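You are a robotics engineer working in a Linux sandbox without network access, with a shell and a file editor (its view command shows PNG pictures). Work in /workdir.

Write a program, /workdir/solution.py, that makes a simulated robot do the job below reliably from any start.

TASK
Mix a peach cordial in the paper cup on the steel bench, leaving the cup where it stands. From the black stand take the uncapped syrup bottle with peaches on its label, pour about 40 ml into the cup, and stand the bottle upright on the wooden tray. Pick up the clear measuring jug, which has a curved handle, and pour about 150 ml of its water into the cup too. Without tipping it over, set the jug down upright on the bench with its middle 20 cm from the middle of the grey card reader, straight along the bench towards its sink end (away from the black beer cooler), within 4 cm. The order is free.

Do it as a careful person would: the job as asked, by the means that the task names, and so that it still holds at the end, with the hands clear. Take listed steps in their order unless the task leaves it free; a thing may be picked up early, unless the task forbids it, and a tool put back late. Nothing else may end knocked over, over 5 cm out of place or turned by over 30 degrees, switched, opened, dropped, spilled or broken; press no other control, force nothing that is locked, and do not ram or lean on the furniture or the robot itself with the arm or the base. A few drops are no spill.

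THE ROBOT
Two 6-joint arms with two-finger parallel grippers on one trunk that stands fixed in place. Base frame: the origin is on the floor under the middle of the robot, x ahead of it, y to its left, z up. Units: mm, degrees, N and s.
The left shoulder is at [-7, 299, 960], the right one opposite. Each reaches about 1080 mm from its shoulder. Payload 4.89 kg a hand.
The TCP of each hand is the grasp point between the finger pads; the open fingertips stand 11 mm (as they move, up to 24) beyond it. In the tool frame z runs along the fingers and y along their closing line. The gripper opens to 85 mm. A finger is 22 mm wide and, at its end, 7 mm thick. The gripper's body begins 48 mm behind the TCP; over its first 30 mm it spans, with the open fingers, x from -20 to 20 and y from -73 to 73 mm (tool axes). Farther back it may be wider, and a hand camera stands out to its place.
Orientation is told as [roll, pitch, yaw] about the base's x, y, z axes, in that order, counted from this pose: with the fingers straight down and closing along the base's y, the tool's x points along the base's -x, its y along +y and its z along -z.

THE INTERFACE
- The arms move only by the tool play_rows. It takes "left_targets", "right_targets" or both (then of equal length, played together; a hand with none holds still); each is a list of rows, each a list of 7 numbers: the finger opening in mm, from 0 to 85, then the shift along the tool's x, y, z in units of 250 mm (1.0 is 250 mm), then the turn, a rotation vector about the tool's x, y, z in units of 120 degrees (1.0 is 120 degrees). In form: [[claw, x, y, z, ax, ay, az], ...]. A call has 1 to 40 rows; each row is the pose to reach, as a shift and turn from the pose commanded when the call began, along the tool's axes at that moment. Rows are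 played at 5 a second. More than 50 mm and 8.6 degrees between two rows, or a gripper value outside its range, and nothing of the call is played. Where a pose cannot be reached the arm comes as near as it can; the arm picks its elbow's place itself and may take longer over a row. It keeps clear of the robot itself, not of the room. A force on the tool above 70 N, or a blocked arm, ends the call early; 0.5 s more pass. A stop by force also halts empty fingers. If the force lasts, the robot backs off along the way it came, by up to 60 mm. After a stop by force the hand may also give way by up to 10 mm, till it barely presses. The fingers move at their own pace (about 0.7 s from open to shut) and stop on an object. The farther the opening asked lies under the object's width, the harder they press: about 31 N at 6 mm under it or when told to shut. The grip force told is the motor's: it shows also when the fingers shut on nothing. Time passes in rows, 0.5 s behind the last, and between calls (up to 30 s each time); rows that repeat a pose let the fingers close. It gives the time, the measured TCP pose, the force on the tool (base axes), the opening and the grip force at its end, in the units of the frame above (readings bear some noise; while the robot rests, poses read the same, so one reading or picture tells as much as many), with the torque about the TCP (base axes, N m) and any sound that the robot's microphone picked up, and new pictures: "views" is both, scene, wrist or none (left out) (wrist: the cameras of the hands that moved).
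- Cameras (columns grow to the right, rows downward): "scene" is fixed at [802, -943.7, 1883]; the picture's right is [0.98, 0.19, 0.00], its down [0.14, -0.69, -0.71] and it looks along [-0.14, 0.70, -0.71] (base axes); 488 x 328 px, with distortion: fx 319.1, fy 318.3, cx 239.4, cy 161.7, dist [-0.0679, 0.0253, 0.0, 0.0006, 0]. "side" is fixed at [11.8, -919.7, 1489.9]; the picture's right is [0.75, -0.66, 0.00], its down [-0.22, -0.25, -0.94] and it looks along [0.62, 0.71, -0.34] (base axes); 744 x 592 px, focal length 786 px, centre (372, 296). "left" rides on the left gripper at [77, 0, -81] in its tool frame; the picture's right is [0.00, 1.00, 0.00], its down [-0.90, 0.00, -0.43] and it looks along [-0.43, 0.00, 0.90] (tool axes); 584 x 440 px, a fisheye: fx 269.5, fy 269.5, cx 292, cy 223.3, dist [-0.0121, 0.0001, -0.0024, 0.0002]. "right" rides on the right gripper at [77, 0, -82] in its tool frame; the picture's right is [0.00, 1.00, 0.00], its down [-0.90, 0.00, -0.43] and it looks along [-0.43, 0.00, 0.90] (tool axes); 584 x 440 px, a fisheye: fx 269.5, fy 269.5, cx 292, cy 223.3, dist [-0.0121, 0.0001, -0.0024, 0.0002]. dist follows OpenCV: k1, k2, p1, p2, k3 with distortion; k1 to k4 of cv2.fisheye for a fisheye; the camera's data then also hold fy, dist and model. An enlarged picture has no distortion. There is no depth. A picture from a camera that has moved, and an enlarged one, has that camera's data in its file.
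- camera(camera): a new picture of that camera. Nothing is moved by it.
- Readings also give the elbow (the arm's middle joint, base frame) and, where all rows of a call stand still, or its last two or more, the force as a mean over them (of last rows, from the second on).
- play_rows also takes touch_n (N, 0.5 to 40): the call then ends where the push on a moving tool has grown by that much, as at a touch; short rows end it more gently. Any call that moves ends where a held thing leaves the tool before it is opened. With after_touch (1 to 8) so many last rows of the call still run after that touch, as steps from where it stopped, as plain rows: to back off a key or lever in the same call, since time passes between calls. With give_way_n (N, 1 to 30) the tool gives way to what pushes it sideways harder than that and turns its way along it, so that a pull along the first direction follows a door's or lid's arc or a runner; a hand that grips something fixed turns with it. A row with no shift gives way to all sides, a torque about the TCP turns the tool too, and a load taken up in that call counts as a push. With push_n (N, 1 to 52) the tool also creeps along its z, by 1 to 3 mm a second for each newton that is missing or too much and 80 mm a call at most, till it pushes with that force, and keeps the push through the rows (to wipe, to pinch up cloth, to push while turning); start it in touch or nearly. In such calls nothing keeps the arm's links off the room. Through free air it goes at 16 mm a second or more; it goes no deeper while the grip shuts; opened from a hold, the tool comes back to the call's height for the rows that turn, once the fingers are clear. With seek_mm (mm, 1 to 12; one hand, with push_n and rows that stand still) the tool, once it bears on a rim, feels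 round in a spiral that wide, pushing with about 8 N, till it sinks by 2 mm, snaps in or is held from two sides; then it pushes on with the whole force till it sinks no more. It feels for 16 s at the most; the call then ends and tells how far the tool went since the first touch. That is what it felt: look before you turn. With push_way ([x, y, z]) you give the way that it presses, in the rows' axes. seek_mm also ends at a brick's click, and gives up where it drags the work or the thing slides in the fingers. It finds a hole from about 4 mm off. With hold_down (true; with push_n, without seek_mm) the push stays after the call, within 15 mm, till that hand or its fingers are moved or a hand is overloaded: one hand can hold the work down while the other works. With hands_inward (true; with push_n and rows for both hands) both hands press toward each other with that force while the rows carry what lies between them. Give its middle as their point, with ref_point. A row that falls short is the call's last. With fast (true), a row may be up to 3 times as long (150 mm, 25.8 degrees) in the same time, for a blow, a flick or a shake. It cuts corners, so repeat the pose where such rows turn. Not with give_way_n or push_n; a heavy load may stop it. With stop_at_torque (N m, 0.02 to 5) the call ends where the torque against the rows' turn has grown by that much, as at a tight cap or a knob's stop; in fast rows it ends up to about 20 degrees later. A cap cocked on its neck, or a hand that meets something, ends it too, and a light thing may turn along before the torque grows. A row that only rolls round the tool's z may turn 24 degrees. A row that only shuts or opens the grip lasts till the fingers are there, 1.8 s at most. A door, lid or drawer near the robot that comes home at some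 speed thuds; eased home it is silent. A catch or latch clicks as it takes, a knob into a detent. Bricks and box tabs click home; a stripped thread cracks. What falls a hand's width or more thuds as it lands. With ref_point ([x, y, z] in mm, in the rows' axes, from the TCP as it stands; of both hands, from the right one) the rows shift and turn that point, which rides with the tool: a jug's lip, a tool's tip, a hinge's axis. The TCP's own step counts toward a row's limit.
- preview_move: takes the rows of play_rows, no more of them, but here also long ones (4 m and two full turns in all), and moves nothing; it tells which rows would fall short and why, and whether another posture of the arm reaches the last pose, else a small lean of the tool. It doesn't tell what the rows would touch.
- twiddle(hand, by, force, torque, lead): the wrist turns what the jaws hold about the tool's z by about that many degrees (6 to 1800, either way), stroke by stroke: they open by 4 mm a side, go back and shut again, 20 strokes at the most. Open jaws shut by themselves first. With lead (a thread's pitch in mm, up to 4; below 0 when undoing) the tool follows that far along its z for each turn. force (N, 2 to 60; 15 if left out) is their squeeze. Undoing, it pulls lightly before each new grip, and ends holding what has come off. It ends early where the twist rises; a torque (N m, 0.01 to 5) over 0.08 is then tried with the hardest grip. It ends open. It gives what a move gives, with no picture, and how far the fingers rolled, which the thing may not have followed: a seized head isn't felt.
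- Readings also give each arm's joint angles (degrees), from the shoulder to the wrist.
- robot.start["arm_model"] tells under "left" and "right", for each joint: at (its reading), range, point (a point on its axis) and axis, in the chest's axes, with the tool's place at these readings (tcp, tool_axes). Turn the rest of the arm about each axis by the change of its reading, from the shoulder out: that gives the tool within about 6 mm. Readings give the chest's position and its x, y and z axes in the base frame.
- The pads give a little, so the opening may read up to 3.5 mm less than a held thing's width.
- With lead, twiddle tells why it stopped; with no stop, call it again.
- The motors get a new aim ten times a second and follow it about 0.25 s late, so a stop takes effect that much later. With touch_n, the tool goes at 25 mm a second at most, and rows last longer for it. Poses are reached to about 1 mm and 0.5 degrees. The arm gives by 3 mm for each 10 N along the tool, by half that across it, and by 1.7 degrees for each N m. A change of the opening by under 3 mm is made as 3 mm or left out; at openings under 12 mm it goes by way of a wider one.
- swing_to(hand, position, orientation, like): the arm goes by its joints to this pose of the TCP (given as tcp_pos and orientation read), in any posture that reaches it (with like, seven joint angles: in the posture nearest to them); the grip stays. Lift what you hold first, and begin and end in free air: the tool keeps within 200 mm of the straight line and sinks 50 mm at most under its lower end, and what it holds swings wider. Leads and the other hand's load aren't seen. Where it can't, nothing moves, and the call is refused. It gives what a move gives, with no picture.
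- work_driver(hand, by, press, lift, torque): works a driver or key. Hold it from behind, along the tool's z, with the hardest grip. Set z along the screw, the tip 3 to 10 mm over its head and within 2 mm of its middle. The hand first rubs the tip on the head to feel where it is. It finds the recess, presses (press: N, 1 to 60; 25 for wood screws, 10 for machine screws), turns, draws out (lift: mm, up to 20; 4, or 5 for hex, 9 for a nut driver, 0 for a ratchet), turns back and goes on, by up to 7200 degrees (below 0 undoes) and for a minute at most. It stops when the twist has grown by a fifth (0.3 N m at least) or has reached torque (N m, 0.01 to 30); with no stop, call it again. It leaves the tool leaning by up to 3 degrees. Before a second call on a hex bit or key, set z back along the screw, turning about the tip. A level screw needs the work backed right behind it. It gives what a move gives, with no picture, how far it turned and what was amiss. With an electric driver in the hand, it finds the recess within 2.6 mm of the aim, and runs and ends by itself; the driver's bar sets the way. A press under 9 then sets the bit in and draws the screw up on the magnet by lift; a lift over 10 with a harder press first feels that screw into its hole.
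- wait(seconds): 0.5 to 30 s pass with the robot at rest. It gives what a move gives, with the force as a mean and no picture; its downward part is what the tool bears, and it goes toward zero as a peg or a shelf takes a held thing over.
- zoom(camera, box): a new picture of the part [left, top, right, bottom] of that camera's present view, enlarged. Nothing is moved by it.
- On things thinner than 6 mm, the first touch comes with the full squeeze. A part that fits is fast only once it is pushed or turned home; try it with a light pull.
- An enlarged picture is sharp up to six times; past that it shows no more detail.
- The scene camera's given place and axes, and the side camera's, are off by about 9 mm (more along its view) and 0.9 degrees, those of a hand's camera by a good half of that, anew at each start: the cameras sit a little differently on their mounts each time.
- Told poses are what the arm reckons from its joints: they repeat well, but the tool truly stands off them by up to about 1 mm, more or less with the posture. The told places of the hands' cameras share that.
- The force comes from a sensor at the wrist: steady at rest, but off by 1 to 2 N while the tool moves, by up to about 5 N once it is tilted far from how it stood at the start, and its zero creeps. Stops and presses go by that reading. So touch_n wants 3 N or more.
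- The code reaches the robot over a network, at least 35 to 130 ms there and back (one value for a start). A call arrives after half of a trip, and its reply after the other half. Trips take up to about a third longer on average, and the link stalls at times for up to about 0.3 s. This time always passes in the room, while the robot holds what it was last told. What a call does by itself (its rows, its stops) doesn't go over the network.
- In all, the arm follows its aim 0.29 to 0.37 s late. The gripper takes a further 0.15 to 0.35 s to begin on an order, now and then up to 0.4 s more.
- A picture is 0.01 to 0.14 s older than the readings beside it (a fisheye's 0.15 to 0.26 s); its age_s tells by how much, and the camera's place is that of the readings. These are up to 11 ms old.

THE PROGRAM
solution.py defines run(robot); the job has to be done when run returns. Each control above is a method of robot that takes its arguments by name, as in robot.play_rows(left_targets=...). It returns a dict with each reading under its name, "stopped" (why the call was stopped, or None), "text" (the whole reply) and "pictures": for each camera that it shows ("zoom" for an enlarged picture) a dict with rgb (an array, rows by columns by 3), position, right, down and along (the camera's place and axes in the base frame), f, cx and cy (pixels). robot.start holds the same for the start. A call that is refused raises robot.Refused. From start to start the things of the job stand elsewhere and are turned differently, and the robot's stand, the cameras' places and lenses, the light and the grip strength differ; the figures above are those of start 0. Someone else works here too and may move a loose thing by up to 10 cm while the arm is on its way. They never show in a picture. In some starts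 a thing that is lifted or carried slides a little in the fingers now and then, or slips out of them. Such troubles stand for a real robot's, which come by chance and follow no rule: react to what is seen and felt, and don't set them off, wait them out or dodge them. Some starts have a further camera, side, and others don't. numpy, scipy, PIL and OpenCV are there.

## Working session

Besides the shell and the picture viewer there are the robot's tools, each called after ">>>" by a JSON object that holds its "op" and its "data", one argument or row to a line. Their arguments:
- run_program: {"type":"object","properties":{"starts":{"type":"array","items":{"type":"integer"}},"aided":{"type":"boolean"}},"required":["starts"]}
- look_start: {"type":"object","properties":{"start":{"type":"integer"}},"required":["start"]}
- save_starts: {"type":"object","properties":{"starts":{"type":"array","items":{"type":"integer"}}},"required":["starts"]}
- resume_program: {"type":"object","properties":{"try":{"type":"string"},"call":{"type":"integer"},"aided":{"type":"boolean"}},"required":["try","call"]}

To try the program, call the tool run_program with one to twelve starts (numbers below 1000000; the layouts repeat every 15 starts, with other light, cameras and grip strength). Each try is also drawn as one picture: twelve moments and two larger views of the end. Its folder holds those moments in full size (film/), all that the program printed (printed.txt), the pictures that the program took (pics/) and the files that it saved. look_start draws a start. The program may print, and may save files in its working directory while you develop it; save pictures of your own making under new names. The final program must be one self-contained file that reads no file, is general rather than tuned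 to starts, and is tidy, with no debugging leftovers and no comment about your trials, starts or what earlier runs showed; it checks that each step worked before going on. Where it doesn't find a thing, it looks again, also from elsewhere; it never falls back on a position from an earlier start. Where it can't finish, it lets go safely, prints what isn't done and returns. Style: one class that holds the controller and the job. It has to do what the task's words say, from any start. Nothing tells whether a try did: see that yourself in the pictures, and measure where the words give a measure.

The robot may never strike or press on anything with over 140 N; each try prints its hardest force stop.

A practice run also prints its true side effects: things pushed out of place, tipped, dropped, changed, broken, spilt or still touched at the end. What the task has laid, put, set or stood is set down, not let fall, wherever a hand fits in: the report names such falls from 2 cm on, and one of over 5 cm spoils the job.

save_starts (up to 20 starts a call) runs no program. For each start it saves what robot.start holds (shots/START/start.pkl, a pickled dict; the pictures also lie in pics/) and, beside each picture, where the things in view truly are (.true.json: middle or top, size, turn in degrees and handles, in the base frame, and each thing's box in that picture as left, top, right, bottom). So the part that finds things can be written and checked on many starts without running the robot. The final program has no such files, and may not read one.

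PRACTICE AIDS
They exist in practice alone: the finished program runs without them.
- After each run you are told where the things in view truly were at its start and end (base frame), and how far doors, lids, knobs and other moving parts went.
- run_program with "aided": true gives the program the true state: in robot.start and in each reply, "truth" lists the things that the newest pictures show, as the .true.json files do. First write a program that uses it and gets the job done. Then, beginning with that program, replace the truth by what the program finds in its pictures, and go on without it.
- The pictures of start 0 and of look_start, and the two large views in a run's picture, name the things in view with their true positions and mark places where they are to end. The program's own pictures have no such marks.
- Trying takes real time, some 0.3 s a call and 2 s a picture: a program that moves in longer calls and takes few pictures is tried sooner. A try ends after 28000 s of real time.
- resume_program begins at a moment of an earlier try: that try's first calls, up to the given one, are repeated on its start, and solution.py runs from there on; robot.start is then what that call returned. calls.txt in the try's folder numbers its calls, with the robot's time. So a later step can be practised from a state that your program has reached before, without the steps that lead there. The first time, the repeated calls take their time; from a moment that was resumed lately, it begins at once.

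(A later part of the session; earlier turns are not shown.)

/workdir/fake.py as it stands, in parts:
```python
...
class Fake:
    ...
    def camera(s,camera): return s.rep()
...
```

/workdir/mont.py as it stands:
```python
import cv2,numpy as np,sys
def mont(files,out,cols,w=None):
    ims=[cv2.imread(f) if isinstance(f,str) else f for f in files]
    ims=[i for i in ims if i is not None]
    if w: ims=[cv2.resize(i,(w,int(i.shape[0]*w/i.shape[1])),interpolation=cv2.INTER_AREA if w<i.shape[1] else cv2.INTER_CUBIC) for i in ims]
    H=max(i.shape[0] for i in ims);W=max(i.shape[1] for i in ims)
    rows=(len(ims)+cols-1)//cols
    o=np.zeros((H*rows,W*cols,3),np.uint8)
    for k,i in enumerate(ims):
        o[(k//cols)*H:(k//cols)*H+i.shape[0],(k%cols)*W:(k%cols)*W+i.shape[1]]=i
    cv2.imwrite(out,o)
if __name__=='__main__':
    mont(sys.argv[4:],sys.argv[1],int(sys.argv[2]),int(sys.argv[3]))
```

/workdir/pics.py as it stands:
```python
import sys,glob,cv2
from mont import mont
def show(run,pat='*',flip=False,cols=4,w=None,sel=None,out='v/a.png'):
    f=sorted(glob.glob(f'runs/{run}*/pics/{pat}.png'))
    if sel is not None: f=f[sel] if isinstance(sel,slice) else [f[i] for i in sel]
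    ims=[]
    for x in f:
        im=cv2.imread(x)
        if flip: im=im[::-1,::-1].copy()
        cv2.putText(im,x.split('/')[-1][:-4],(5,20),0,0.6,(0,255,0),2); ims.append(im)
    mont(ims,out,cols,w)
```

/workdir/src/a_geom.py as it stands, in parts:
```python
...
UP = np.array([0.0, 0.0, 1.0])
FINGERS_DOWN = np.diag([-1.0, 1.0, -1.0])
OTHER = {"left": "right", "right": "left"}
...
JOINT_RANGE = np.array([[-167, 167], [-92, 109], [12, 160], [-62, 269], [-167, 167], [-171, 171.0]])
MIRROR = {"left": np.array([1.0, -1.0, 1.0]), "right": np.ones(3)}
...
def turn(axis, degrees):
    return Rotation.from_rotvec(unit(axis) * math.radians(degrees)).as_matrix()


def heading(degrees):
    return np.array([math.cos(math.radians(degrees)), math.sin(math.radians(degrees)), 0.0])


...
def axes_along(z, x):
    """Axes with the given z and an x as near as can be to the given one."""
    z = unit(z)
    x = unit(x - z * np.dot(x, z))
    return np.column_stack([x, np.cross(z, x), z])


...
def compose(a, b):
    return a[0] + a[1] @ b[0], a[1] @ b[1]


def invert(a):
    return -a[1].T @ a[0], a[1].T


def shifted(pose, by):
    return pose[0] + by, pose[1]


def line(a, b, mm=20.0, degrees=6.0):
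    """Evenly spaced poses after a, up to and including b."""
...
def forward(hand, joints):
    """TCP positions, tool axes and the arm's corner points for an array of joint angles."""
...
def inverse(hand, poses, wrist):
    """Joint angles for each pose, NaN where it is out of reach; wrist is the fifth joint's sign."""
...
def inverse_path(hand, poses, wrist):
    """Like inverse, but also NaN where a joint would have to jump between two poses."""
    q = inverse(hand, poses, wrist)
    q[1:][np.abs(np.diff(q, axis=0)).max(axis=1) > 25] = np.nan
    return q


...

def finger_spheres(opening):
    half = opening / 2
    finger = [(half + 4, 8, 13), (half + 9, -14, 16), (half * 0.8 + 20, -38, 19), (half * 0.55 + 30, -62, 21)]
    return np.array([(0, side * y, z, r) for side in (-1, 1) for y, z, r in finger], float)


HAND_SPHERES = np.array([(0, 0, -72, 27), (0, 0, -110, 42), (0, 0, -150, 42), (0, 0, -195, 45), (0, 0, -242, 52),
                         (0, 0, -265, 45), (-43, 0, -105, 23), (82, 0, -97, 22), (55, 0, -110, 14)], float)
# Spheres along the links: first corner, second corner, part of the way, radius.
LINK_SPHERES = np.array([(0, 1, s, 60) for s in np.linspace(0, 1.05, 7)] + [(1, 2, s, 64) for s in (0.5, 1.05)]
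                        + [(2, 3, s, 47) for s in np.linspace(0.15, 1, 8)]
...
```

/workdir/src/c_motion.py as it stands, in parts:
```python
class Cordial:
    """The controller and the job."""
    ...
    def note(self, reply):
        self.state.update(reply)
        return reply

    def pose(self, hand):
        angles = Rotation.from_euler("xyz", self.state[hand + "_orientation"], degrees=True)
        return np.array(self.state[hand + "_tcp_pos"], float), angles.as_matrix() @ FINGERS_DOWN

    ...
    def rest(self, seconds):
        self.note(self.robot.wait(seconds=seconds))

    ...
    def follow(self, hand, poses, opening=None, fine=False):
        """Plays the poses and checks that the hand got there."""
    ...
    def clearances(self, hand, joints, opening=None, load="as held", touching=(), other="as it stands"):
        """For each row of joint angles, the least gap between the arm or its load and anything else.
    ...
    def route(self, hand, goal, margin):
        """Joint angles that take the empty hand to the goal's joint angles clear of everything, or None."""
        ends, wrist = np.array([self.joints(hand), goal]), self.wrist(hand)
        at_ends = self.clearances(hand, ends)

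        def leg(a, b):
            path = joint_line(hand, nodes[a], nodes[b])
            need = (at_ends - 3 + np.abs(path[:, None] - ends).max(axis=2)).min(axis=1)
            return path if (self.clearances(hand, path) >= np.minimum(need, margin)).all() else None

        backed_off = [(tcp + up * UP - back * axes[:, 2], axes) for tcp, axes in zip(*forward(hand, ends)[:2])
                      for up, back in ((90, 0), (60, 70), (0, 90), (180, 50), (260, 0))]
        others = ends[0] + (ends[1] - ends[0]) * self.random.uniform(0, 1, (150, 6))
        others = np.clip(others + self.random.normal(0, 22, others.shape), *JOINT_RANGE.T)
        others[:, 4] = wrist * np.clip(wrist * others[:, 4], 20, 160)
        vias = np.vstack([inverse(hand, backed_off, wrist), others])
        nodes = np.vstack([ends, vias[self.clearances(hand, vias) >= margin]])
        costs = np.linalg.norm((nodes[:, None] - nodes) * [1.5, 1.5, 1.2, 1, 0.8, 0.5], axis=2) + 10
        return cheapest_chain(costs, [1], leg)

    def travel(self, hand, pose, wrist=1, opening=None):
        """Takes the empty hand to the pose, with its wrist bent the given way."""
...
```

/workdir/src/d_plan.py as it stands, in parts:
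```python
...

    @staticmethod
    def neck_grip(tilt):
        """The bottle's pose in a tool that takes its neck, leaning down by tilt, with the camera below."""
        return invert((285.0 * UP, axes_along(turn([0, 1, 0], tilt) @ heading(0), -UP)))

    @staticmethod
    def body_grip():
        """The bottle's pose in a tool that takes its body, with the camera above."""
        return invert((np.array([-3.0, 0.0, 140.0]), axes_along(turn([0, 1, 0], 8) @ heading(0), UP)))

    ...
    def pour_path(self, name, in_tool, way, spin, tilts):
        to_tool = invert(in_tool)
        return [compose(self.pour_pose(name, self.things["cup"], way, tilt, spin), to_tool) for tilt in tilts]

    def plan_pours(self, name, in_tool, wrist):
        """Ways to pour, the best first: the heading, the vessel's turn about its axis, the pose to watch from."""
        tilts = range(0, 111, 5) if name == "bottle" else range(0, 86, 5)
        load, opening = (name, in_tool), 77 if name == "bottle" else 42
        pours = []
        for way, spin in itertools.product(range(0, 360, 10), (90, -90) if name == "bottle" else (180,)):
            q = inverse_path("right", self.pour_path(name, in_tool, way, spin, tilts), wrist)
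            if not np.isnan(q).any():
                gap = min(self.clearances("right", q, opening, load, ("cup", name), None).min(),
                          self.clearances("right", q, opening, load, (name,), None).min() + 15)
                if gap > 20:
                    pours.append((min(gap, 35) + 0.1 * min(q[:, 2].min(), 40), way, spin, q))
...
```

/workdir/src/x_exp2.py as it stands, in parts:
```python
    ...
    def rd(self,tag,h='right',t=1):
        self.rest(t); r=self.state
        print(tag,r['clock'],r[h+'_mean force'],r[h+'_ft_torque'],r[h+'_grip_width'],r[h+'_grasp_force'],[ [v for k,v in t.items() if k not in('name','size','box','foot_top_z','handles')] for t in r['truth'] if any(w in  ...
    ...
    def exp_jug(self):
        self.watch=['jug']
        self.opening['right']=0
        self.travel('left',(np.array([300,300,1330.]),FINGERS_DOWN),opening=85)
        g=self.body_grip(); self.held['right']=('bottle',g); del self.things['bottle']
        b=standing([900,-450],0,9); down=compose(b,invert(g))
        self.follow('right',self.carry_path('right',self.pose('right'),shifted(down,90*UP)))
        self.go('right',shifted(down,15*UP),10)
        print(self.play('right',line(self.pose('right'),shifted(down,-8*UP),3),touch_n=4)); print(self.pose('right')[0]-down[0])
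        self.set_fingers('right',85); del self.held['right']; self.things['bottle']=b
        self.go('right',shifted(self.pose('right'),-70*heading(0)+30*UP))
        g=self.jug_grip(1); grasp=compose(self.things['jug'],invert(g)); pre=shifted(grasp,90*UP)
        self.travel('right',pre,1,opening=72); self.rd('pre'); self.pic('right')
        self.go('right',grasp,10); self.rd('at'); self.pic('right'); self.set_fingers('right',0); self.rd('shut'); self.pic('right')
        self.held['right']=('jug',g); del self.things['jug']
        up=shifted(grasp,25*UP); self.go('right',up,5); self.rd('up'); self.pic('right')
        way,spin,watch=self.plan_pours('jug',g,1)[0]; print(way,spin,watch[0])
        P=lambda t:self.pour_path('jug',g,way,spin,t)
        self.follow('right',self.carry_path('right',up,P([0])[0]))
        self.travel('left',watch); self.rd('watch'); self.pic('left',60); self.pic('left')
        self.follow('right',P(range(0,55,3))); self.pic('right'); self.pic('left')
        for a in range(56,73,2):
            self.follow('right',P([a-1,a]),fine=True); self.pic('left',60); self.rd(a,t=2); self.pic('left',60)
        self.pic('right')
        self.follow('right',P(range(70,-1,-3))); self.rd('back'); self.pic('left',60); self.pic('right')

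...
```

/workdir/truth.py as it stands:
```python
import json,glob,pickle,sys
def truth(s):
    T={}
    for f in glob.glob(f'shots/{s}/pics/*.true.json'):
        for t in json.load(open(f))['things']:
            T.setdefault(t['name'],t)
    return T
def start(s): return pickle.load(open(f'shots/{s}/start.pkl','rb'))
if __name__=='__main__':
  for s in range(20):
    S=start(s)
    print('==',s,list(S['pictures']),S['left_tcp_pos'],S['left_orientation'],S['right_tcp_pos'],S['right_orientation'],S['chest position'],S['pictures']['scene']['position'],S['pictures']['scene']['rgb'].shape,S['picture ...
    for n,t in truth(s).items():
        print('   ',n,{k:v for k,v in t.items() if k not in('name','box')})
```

View /workdir/v/a.png

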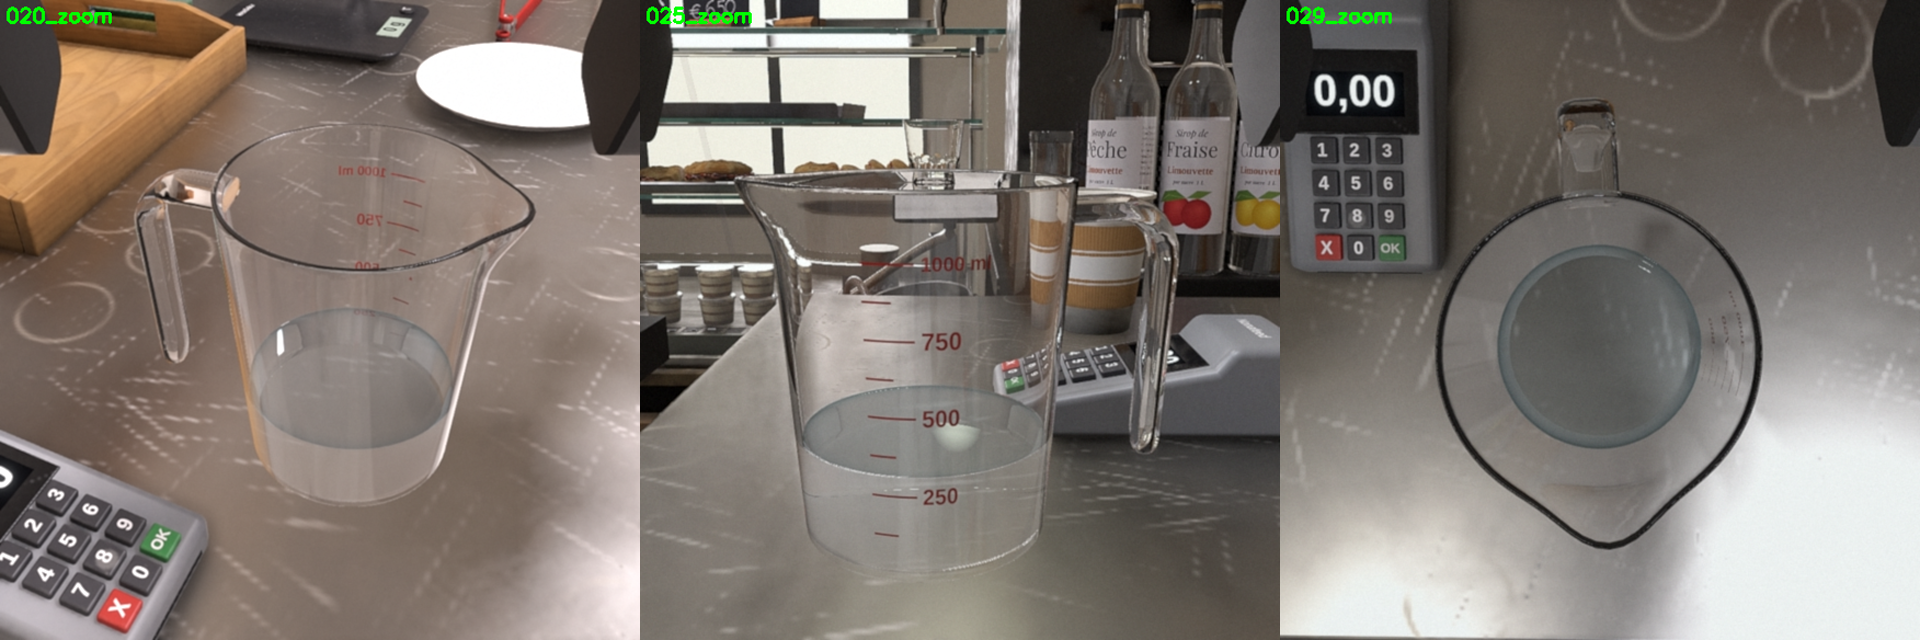

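```bash
cd /workdir; python - <<'E'
s=open('src/d_plan.py').read()
old=s[s.index('    @staticmethod\n    def jug_grip'):s.index('    @staticmethod\n    def pour_pose')]
new='''    @staticmethod
    def jug_grip(side, tilt=30):
        """The jug's pose in a tool that comes from the side and has one finger behind the handle's bar."""
        axes = axes_along(turn(UP, 90 * side) @ turn([0, 1, 0], tilt) @ heading(0), UP)
        return invert((np.array([94.5, 0.0, 80.0]) - 7 * axes[:, 2], axes))

'''
s=s.replace(old,new).replace('77 if name == "bottle" else 42','77 if name == "bottle" else 11')
open('src/d_plan.py','w').write(s)
s=open('src/a_geom.py').read()
old=s[s.index('def finger_spheres'):s.index('HAND_SPHERES =')]
new='''def finger_spheres(opening):
    half = opening / 2
    finger = [(half + 3, 12, 12), (half + 9, -8, 14), (half + 19, -28, 16), (half * 0.6 + 38, -48, 16),
              (half * 0.25 + 50, -70, 17)]
    return np.array([(0, side * y, z, r) for side in (-1, 1) for y, z, r in finger], float)


'''
s=s.replace(old,new)
open('src/a_geom.py','w').write(s)
E
(cd src; cat a_geom.py c_motion.py d_plan.py x_exp2.py > ../solution.py)
cat > t1.py <<'E'
import numpy as np, solution as M, fake, time
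from solution import *
np.set_printoptions(precision=1,suppress=True,linewidth=200)
r=fake.Fake(0,M); r.start['truth']=M.TT
c=M.Cordial(r); del c.things['bottle']
r.q['left']=inverse('left',[(np.array([300,300,1330.]),FINGERS_DOWN)],1)[0]; c.note(r.rep())
for tilt in(15,30,45):
 for side in(1,-1):
  for w in(1,-1):
    g=c.jug_grip(side,tilt); q=inverse('right',[compose(c.things['jug'],invert(g))],w)
    print('tilt',tilt,'side',side,'wrist',w,q,c.clearances('right',q,30,None,('jug',)))
    print('    ',[(a,b[0].round().tolist()) for a,_,b in c.plan_pours('jug',g,w)][:6])
E
python t1.py
```

```text
tilt 15 side 1 wrist 1 [[-14.7  30.5  91.1  71.4  23.8  37.4]] [44.5]
     [(140, [641.0, 250.0, 1149.0]), (150, [641.0, 250.0, 1149.0])]
tilt 15 side 1 wrist -1 [[ -14.7   56.9   67.9  254.7  -23.8 -142.6]] [4.3]
     [(140, [641.0, 250.0, 1149.0]), (150, [641.0, 250.0, 1149.0])]
tilt 15 side -1 wrist 1 [[ 27.   46.4  62.4  53.2 152.7 -31.3]] [-9.5]
     [(290, [696.0, 2.0, 1163.0]), (10, [633.0, 296.0, 1214.0])]
tilt 15 side -1 wrist -1 [[  27.    76.2   28.6  229.1 -152.7  148.7]] [-40.1]
     [(350, [633.0, 296.0, 1214.0]), (340, [633.0, 296.0, 1214.0])]
tilt 30 side 1 wrist 1 [[-12.5  25.3  94.6  93.7  33.9  59.4]] [63.5]
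     [(150, [641.0, 250.0, 1149.0]), (140, [641.0, 250.0, 1149.0]), (160, [641.0, 250.0, 1149.0]), (170, [641.0, 250.0, 1149.0])]
tilt 30 side 1 wrist -1 [[ -12.5   53.3   59.9  266.9  -33.9 -120.6]] [63.4]
     [(140, [641.0, 250.0, 1149.0])]
tilt 30 side -1 wrist 1 [[ 25.2  39.1  70.6  77.6 143.8 -52.2]] [21.8]
     [(0, [633.0, 296.0, 1214.0]), (300, [696.0, 2.0, 1163.0]), (290, [681.0, 13.0, 1169.0])]
tilt 30 side -1 wrist -1 [[  25.2   77.2   13.2  238.3 -143.8  127.8]] [-11.7]
     [(340, [633.0, 296.0, 1214.0])]
tilt 45 side 1 wrist 1 [[ -8.9  22.3  94.2 104.   46.4  72. ]] [64.]
     [(140, [641.0, 250.0, 1149.0]), (150, [641.0, 250.0, 1149.0]), (160, [641.0, 250.0, 1149.0]), (170, [641.0, 250.0, 1149.0])]
tilt 45 side 1 wrist -1 [[nan nan nan nan nan nan]] [-inf]
     []
tilt 45 side -1 wrist 1 [[ 22.2  33.6  75.4  91.7 132.2 -65. ]] [51.8]
     []
tilt 45 side -1 wrist -1 [[nan nan nan nan nan nan]] [-inf]
     []
```

```bash
cd /workdir; python - <<'E'
s=open('src/x_exp2.py').read()
s=s.replace("grasp=compose(self.things['jug'],invert(g)); pre=shifted(grasp,90*UP)","grasp=compose(self.things['jug'],invert(g)); pre=shifted(grasp,-80*heading(94))").replace("opening=72","opening=27")
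s=s.replace("self.rd('watch'); self.pic","self.rd('watch'); self.pic").replace("range(56,73,2)","range(56,75,2)").replace("range(70,-1,-3)","range(72,-1,-3)")
open('src/x_exp2.py','w').write(s)
E
(cd src; cat a_geom.py c_motion.py d_plan.py x_exp2.py > ../solution.py)
cat > t1.py <<'E'
import numpy as np, solution as M, fake, time
from solution import *
np.set_printoptions(precision=1,suppress=True,linewidth=200)
r=fake.Fake(0,M); r.start['truth']=M.TT
c=M.Cordial(r)
g=c.body_grip()
way,spin,watch=c.plan_pours('bottle',g,-1)[0]; print(way,spin,watch[0])
r.q['left']=inverse('left',[watch],1)[0]
P=c.pour_path('bottle',g,310,90,[0])[0]
r.q['right']=inverse('right',[P],-1)[0]; r.w['right']=75; c.note(r.rep()); c.aim={h:c.pose(h) for h in OTHER}
c.rd=lambda *a,**k:print(a,round(time.time()-t0,1),r.rows)
r.grasp=11
t0=time.time(); c.exp_jug()
E
python t1.py | tr '\n' ' '
```

```text
310 90 [ 682.2   21.2 1228.4] None [ 0.  0. -8.] ('pre',) 2.6 129 ('at',) 2.6 138 ('shut',) 2.6 142 ('up',) 2.6 147 150 180 [ 641.4  249.6 1149.1] ('watch',) 3.2 191 (56,) 3.2 212 (58,) 3.2 214 (60,) 3.3 216 (62,) 3.3 218 (64,) 3.3 220 (66,) 3.3 222 (68,) 3.3 224 (70,) 3.3 226 (72,) 3.3 228 (74,) 3.3 230 ('back',) 3.3 255 
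```

>>> {"op": "resume_program", "data": {
  "try": "008_start0",
  "call": 102,
  "aided": true
}}

```text
start 0: the program ran to its end; ended at 251 s after 74 calls; force stops 0; side effects: jug is still touched; picture: runs/010_start0/film.png
truly, at the start (base frame, mm): peach syrup bottle middle [766.0, 381.0, 1058.0], turned -48.0 degrees; paper cup middle [699.0, 121.0, 956.0], turned 103.0 degrees; serving tray top [960.0, -475.0, 909.0], turned -90.0 degrees; measuring jug middle [590.0, -212.0, 972.0], turned 4.0 degrees; steel work bench top [770.0, -510.0, 900.0], turned -90.0 degrees
truly, at the end (base frame, mm): peach syrup bottle middle [901.0, -450.0, 1067.0], turned -104.0 degrees; paper cup middle [699.0, 121.0, 956.0], turned 103.0 degrees; serving tray top [960.0, -475.0, 909.0], turned -90.0 degrees; measuring jug middle [812.0, 56.0, 1014.0], turned -28.0 degrees; steel work bench top [770.0, -510.0, 900.0], turned -90.0 degrees; syrup bottle cap middle [1000.0, 150.0, 913.0], turned -90.0 degrees; card reader middle [698.0, -88.0, 926.0], turned -90.0 degrees; tall beer glass middle [688.0, 401.0, 979.0], turned 75.0 degrees; water stop cock middle [1102.0, 100.0, 1045.0], turned to 0.0 degrees (shut -90.0, open 0.0); syrup bottle cap middle [851.0, 382.0, 1206.0], turned -28.0 degrees; strawberry syrup bottle middle [851.0, 382.0, 1058.0], turned -28.0 degrees; water flow lever middle [585.0, 513.0, 1274.0], turned to 80.0 degrees (shut 0.0, open 90.0); syrup bottle cap middle [936.0, 379.0, 1206.0], turned -40.0 degrees; faceted tumbler middle [546.0, 551.0, 1021.0], turned -80.0 degrees; lemon syrup bottle middle [936.0, 379.0, 1058.0], turned -40.0 degrees; chilled water tap handle middle [553.0, 548.0, 1339.0], turned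 to 0.0 degrees (shut 0.0, open 48.0)
truly, parts that move: card reader one key slides from 0 (shut) to 2 (open) mm: -0 at the start, -0 to -0 on the way, -0 at the end; card reader four key slides from 0 (shut) to 2 (open) mm: -0 at the start, -0 to -0 on the way, -0 at the end; card reader two key slides from 0 (shut) to 2 (open) mm: -0 at the start, -0 to -0 on the way, -0 at the end; card reader seven key slides from 0 (shut) to 2 (open) mm: -0 at the start, -0 to -0 on the way, -0 at the end; card reader five key slides from 0 (shut) to 2 (open) mm: -0 at the start, -0 to -0 on the way, -0 at the end; card reader cancel key slides from 0 (shut) to 2 (open) mm: -0 at the start, -0 to -0 on the way, -0 at the end; card reader three key slides from 0 (shut) to 2 (open) mm: -0 at the start, -0 to -0 on the way, -0 at the end; card reader eight key slides from 0 (shut) to 2 (open) mm: -0 at the start, -0 to -0 on the way, -0 at the end
stopped in row 8 (right hand): the force on the tool changed by as much as was asked; the commanded pose now lies on the row's line, as far along as the tool got
[ 0.6 -0.7 -0.1]
pre 176.9 [1.1, 1.58, -0.99] [-0.02, 0.13, 0.13] 27.2 0.1 [[[590.0, -212.0, 972.0], 4.0, 0]]
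at 181.1 [1.66, 0.82, -0.83] [-0.02, 0.13, 0.11] 27.2 0.0 [[[588.0, -210.0, 972.0], 5.0, 0]]
shut 184.8 [0.58, 1.0, 0.68] [-0.02, 0.55, 0.07] 10.0 30.7 [[[590.0, -210.0, 973.0], 5.0, 0]]
up 188.2 [0.48, 1.66, -6.54] [0.1, -0.32, 0.03] 10.0 30.5 [[[591.0, -210.0, 992.0], 5.0, 3]]
150 180 [ 641.4  249.6 1149.1]
watch 201.0 [0.53, 1.04, -6.59] [-0.15, -0.45, -0.04] 10.0 30.7 [[[814.0, 56.0, 1014.0], -28.0, 3]]
56 209.4 [0.96, 0.39, -7.22] [-0.01, -0.38, 0.02] 10.0 31.0 [[[810.0, 57.0, 1064.0], -25.0, 58]]
58 213.2 [0.5, 0.77, -7.02] [-0.02, -0.36, -0.05] 10.0 30.6 [[[809.0, 58.0, 1068.0], -25.0, 60]]
60 217.0 [0.9, 0.83, -7.31] [0.03, -0.39, -0.04] 9.5 30.6 [[[807.0, 59.0, 1072.0], -25.0, 62]]
62 220.8 [0.18, 0.41, -7.36] [0.09, -0.46, 0.01] 9.5 30.8 [[[807.0, 59.0, 1076.0], -25.0, 64]]
64 224.6 [0.38, 1.06, -7.11] [0.08, -0.45, -0.08] 9.5 31.0 [[[805.0, 60.0, 1079.0], -25.0, 66]]
66 228.4 [0.95, 0.63, -6.78] [0.13, -0.45, 0.03] 9.5 31.6 [[[804.0, 61.0, 1083.0], -24.0, 68]]
68 232.2 [0.99, 0.22, -6.24] [0.14, -0.44, 0.08] 9.5 31.0 [[[802.0, 62.0, 1087.0], -23.0, 70]]
70 236.0 [0.96, 0.35, -6.16] [0.14, -0.45, 0.03] 9.5 31.0 [[[801.0, 63.0, 1090.0], -23.0, 72]]
72 239.8 [1.18, -0.07, -6.68] [0.19, -0.51, 0.1] 9.5 31.0 [[[799.0, 64.0, 1094.0], -21.0, 74]]
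74 243.7 [0.64, 0.94, -5.79] [0.1, -0.4, -0.07] 9.5 31.0 [[[797.0, 65.0, 1097.0], -22.0, 76]]
back 251.1 [1.17, 1.34, -4.26] [-0.09, -0.19, 0.02] 9.5 31.3 [[[812.0, 56.0, 1014.0], -28.0, 3]]
```

```bash
cd /workdir; ls runs/010_start0/pics | grep png | tr '\n' ' '; python - <<'E'
from pics import show
import glob
show('010','*_right',flip=False,cols=4,w=480,out='v/a.png',sel=slice(-7,None))
show('010','*_zoom',flip=False,cols=6,w=320,out='v/b.png',sel=slice(-22,None))
E
```

```text
138_right.png 142_right.png 145_right.png 148_right.png 153_zoom.png 154_left.png 157_right.png 158_left.png 160_zoom.png 162_zoom.png 164_zoom.png 166_zoom.png 168_zoom.png 171_zoom.png 173_zoom.png 175_zoom.png 177_zoom.png 179_zoom.png 181_zoom.png 183_zoom.png 186_zoom.png 188_zoom.png 190_zoom.png 192_zoom.png 194_zoom.png 196_zoom.png 198_zoom.png 201_zoom.png 202_right.png 205_zoom.png 206_right.png 
```

View /workdir/v/a.png

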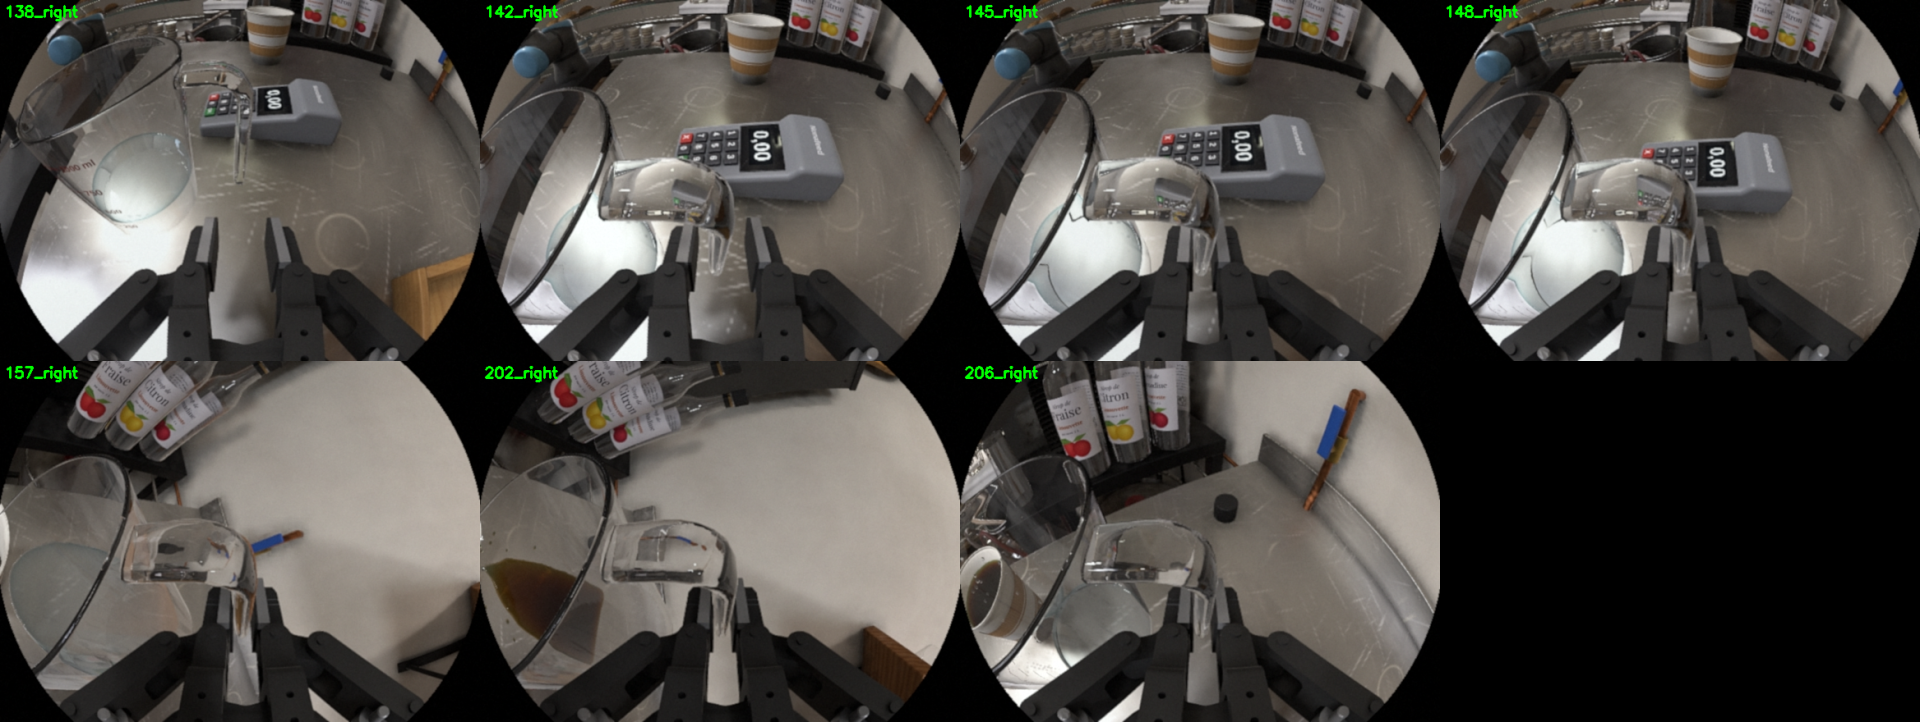

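View /workdir/v/b.png

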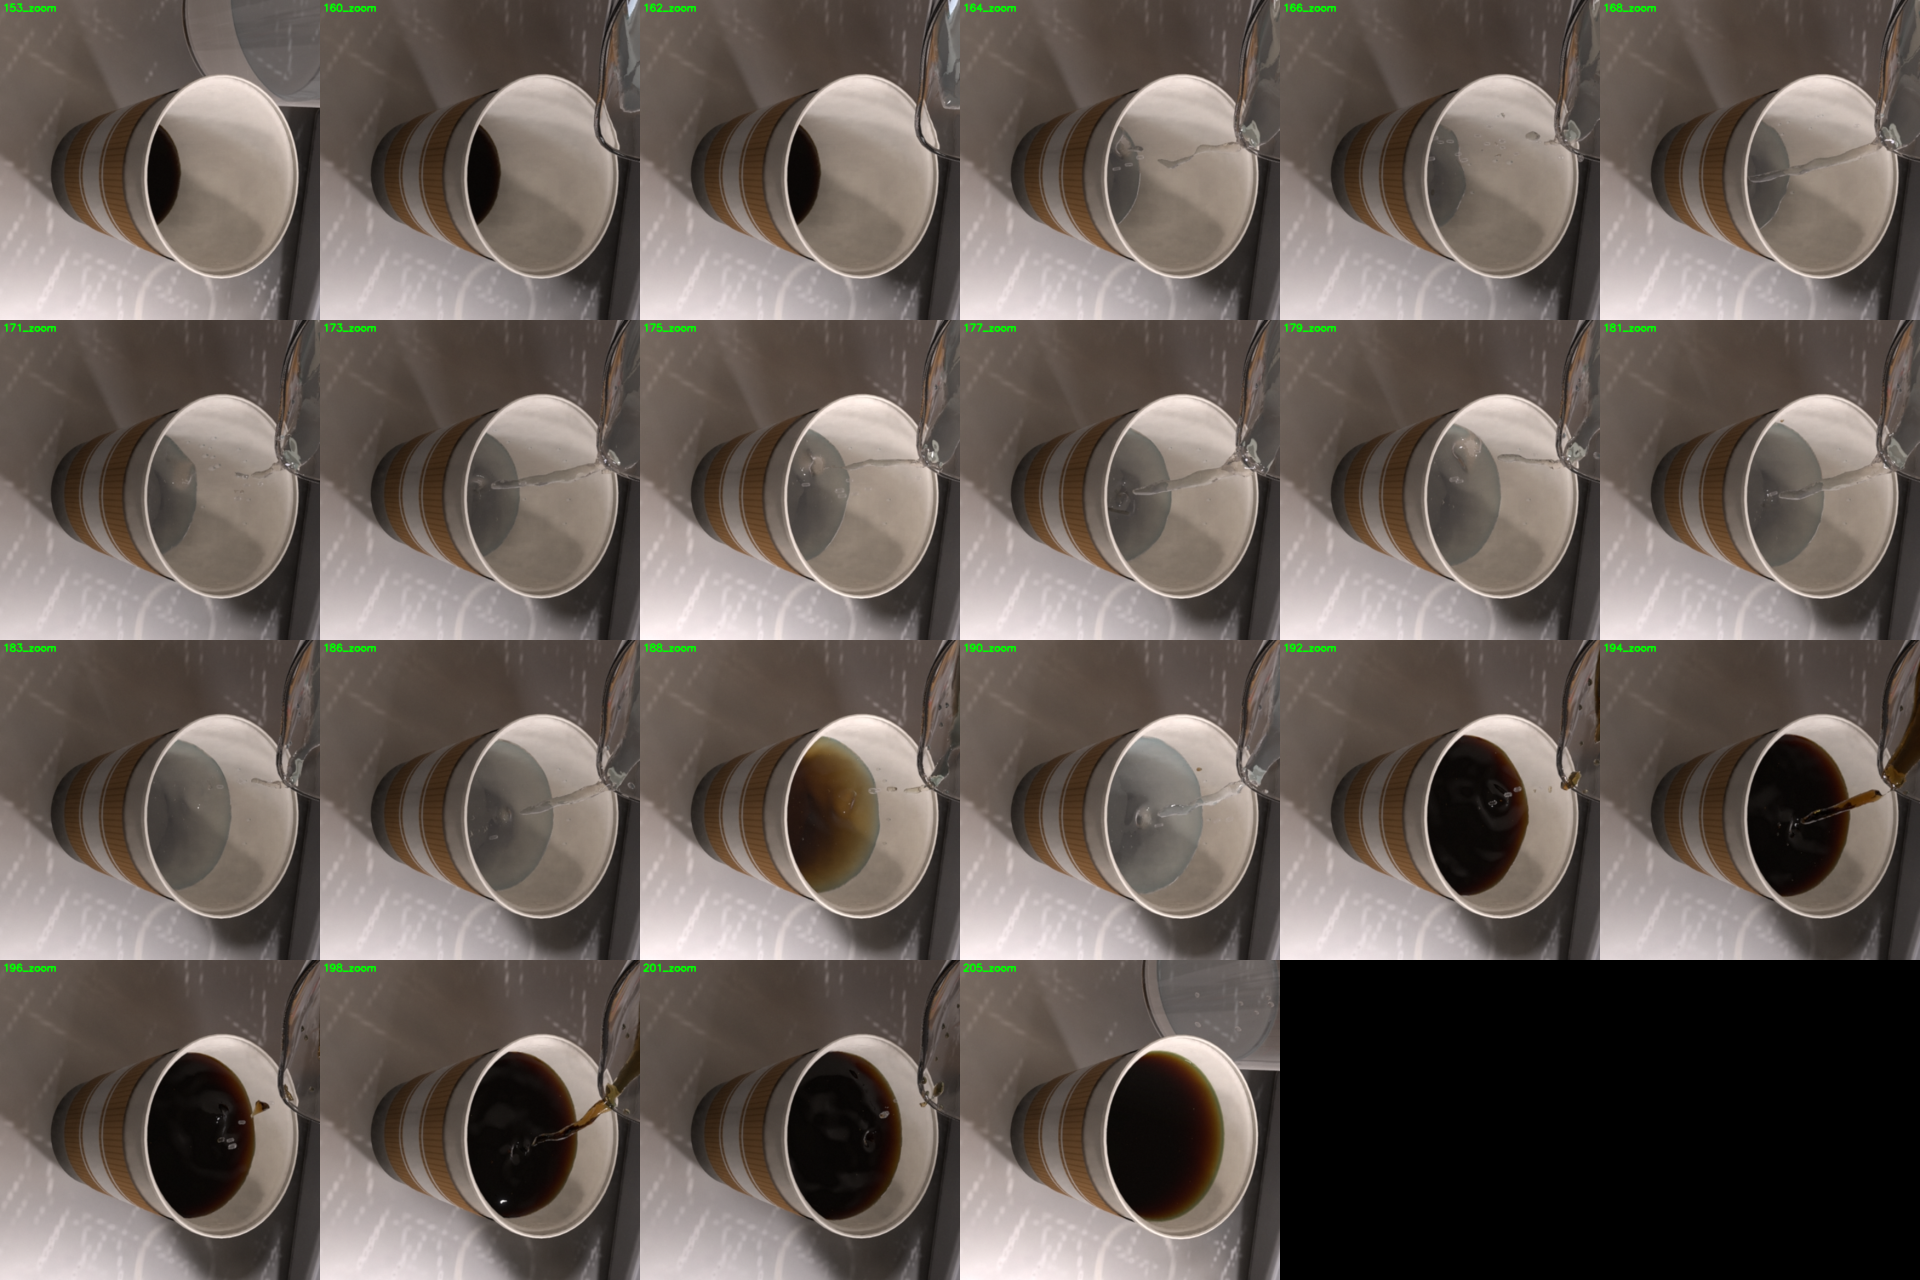

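```bash
cd /workdir; cat runs/010_start0/pics/153_zoom.json; echo; cat runs/010_start0/pics/154_left.json; echo; python - <<'E'
from truth import *
S=start(3); print({k:(v if k!='rgb' else v.shape) for k,v in S['pictures']['left'].items()}); print(list(S))
E
cat > src/x_survey.py <<'E'

    def setup(self):
        np.set_printoptions(precision=1,suppress=True,linewidth=200)
        self.room=(np.array([250.,140,0.]),np.eye(3))
    def has_hold(self,h): return True
    def down(self,x,y,z,yaw=0,lean=0): return np.array([x,y,z],float), turn(UP,yaw)@turn([0,-1,0],lean)@FINGERS_DOWN
    def survey(self):
        for h in OTHER:
            p,R=self.pose(h)
            back=(np.array([min(p[0],300),p[1],max(p[2],1300)]),R)
            self.follow(h,line((p,R),back,35)+line(back,self.down(300,250*MIRROR[h][1]*-1,1330),35))
        V={'left':[(380,200,1330,0,0),(440,90,1300,60,0),(450,120,1330,-55,0),(470,20,1340,5,25)],
           'right':[(380,-300,1330,0,0),(450,-200,1300,55,0),(450,-420,1300,-50,0),(470,-330,1340,-5,25)]}
        for h in OTHER:
            for v in V[h]:
                self.travel(h,self.down(*v)); self.rest(0.5); self.note(self.robot.camera(camera=h))
            self.travel(h,self.down(300,250*MIRROR[h][1]*-1,1330))

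def run(robot):
    Cordial(robot).survey()
E
(cd src; cat a_geom.py c_motion.py d_plan.py x_survey.py > ../solution.py); python - <<'E'
import solution as M, fake
for s in range(15):
    r=fake.Fake(s,M); M.run(r); print(s,r.rows,end='; ')
E
```

```text
{"position": [663.4, 316.7, 1234.8], "right": [0.1576, -0.7958, 0.5846], "down": [-0.9816, -0.1911, 0.0046], "along": [0.108, -0.5745, -0.8114], "f": 1265.8, "cx": 291.8, "cy": 293.4, "age_s": 0.227}
{"position": [663.4, 316.7, 1234.8], "right": [0.1576, -0.7958, 0.5846], "down": [-0.9816, -0.1911, 0.0046], "along": [0.108, -0.5745, -0.8114], "f": 269.5, "cx": 292.0, "cy": 223.3, "fy": 269.5, "dist": [-0.0121, 0.0001, -0.0024, 0.0002], "model": "fisheye", "age_s": 0.243}
{'position': array([ 328.7,  589. , 1333.4]), 'right': array([ 0.001 ,  1.    , -0.0012]), 'down': array([ 9.027e-01, -3.000e-04,  4.304e-01]), 'along': array([ 0.4304, -0.0015, -0.9027]), 'f': 269.5, 'cx': 292.0, 'cy': 223.3, 'fy': 269.5, 'dist': array([-0.0121,  0.0001, -0.0024,  0.0002]), 'model': 'fisheye', 'age_s': 0.196, 'rgb': (440, 584, 3)}
['stopped', 'text', 'clock', 'left_tcp_pos', 'left_orientation', 'left_ft_force', 'left_ft_torque', 'left_grip_width', 'left_grasp_force', 'left_joint angles', 'left_elbow', 'right_tcp_pos', 'right_orientation', 'right_ft_force', 'right_ft_torque', 'right_grip_width', 'right_grasp_force', 'right_joint angles', 'right_elbow', 'chest position', 'chest axes', 'pictures', 'arm_model']Traceback (most recent call last):
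  File "<stdin>", line 3, in <module>
  File "/workdir/solution.py", line 611, in run
    Cordial(robot).survey()
    ~~~~~~~~~~~~~~~~~~~~~^^
  File "/workdir/solution.py", line 607, in survey
    self.travel(h,self.down(*v)); self.rest(0.5); self.note(self.robot.camera(camera=h))
    ~~~~~~~~~~~^^^^^^^^^^^^^^^^^
  File "/workdir/solution.py", line 455, in travel
    self.travel_to_joints(hand, goal, opening)
    ~~~~~~~~~~~~~~~~~~~~~^^^^^^^^^^^^^^^^^^^^^
  File "/workdir/solution.py", line 461, in travel_to_joints
    return self.follow(hand, list(zip(*forward(hand, path)[:2])), opening)
           ~~~~~~~~~~~^^^^^^^^^^^^^^^^^^^^^^^^^^^^^^^^^^^^^^^^^^^^^^^^^^^^
  File "/workdir/solution.py", line 361, in follow
    stopped = self.play(hand, poses, opening, fine)
  File "/workdir/solution.py", line 353, in play
    reply = self.note(self.robot.play_rows(**{hand + "_targets": rows}, **options))
                      ~~~~~~~~~~~~~~~~~~~~^^^^^^^^^^^^^^^^^^^^^^^^^^^^^^^^^^^^^^^^
  File "/workdir/fake.py", line 27, in play_rows
    assert not np.isnan(q).any(),('unreachable',h,P,s.q[h])
           ^^^^^^^^^^^^^^^^^^^^^
AssertionError: ('unreachable', 'left', (array([ 157.9,  200.9, 1418. ]), array([[-0.8,  0.5,  0.3],
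       [ 0.5,  0.9, -0.1],
       [-0.3,  0. , -1. ]])), array([ 28.9, -29.3,  73.2,  57.4,  91.4,   6.2]))
```

```bash
cd /workdir; python - <<'E'
s=open('src/c_motion.py').read()
s=s.replace('''            need = (at_ends - 3 + np.abs(path[:, None] - ends).max(axis=2)).min(axis=1)
            return path if (self.clearances(hand, path) >= np.minimum(need, margin)).all() else None
''','''            poses = list(zip(*forward(hand, path)[:2]))
            need = (at_ends - 3 + np.abs(path[:, None] - ends).max(axis=2)).min(axis=1)
            free = self.clearances(hand, inverse_path(hand, poses, wrist)) >= np.minimum(need, margin)
            return poses if free.all() else None
''').replace("return self.follow(hand, list(zip(*forward(hand, path)[:2])), opening)","return self.follow(hand, path, opening)").replace('"""Joint angles that take the empty hand','"""Poses that take the empty hand')
s=s.replace('''        others = np.clip(others + self.random.normal(0, 22, others.shape), *JOINT_RANGE.T)
        others[:, 4] = wrist * np.clip(wrist * others[:, 4], 20, 160)
        vias = np.vstack([inverse(hand, backed_off, wrist), others])
''','''        others += self.random.normal(0, 22, others.shape)
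        vias = inverse(hand, backed_off + list(zip(*forward(hand, others)[:2])), wrist)
''')
open('src/c_motion.py','w').write(s)
E
(cd src; cat a_geom.py c_motion.py d_plan.py x_survey.py > ../solution.py); python - <<'E'
import solution as M, fake
r=fake.Fake(0,M); c=M.Cordial(r)
r.q['right']=M.inverse('right',[c.down(300,-250,1330)],1)[0]; c.note(r.rep())
for v in [(300,250,1330),(380,200,1330,0,0),(440,90,1300,60,0),(450,120,1330,-55,0),(470,20,1340,5,25)]:
    q=M.inverse('left',[c.down(*v)],1); print(v,q,end=' '); fake.why(c,M,'left',q)
E
```

```text
(300, 250, 1330) [[  8.2 -22.5  78.5  55.9  90.    8.2]] [(1, 'keg', (0, 0)), (91, 'taps', (0, 17)), (156, 'cooler', (0, 29)), (178, 'self', ())]
(380, 200, 1330, 0, 0) [[ 14.3 -10.3  70.7  60.4  90.   14.3]] [(4, 'keg', (0, 0)), (49, 'taps', (0, 17)), (110, 'cooler', (0, 17)), (193, 'self', ())]
(440, 90, 1300, 60, 0) [[25.5  3.5 62.7 66.3 90.  85.5]] [(17, 'keg', (0, 0)), (70, 'cooler', (0, 17)), (72, 'taps', (0, 13)), (181, 'other', ())]
(450, 120, 1330, -55, 0) [[ 21.8   4.   57.4  61.3  90.  -33.2]] [(12, 'keg', (0, 0)), (49, 'cooler', (0, 17)), (56, 'taps', (0, 13)), (170, 'self', ())]
(470, 20, 1340, 5, 25) [[ 37.8   4.7  63.9  87.4 106.7  40. ]] [(34, 'keg', (0, 0)), (122, 'taps', (0, 12)), (155, 'cooler', (0, 17)), (156, 'other', ())]
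```

```bash
cd /workdir; sed -i 's/for s in np.linspace(0, 1.05, 7)\]/for s in np.linspace(0.18, 1.05, 7)]/' src/a_geom.py; (cd src; cat a_geom.py c_motion.py d_plan.py x_survey.py > ../solution.py); python - <<'E'
import solution as M, fake
for s in range(15):
    r=fake.Fake(s,M); M.run(r); print(s,r.rows,end='; ')
E
```

```text
0 98; 1 100; 2 99; 3 107; 4 107; 5 104; 6 102; 7 97; 8 99; 9 96; 10 96; 11 100; 12 99; 13 96; 14 96; 
```

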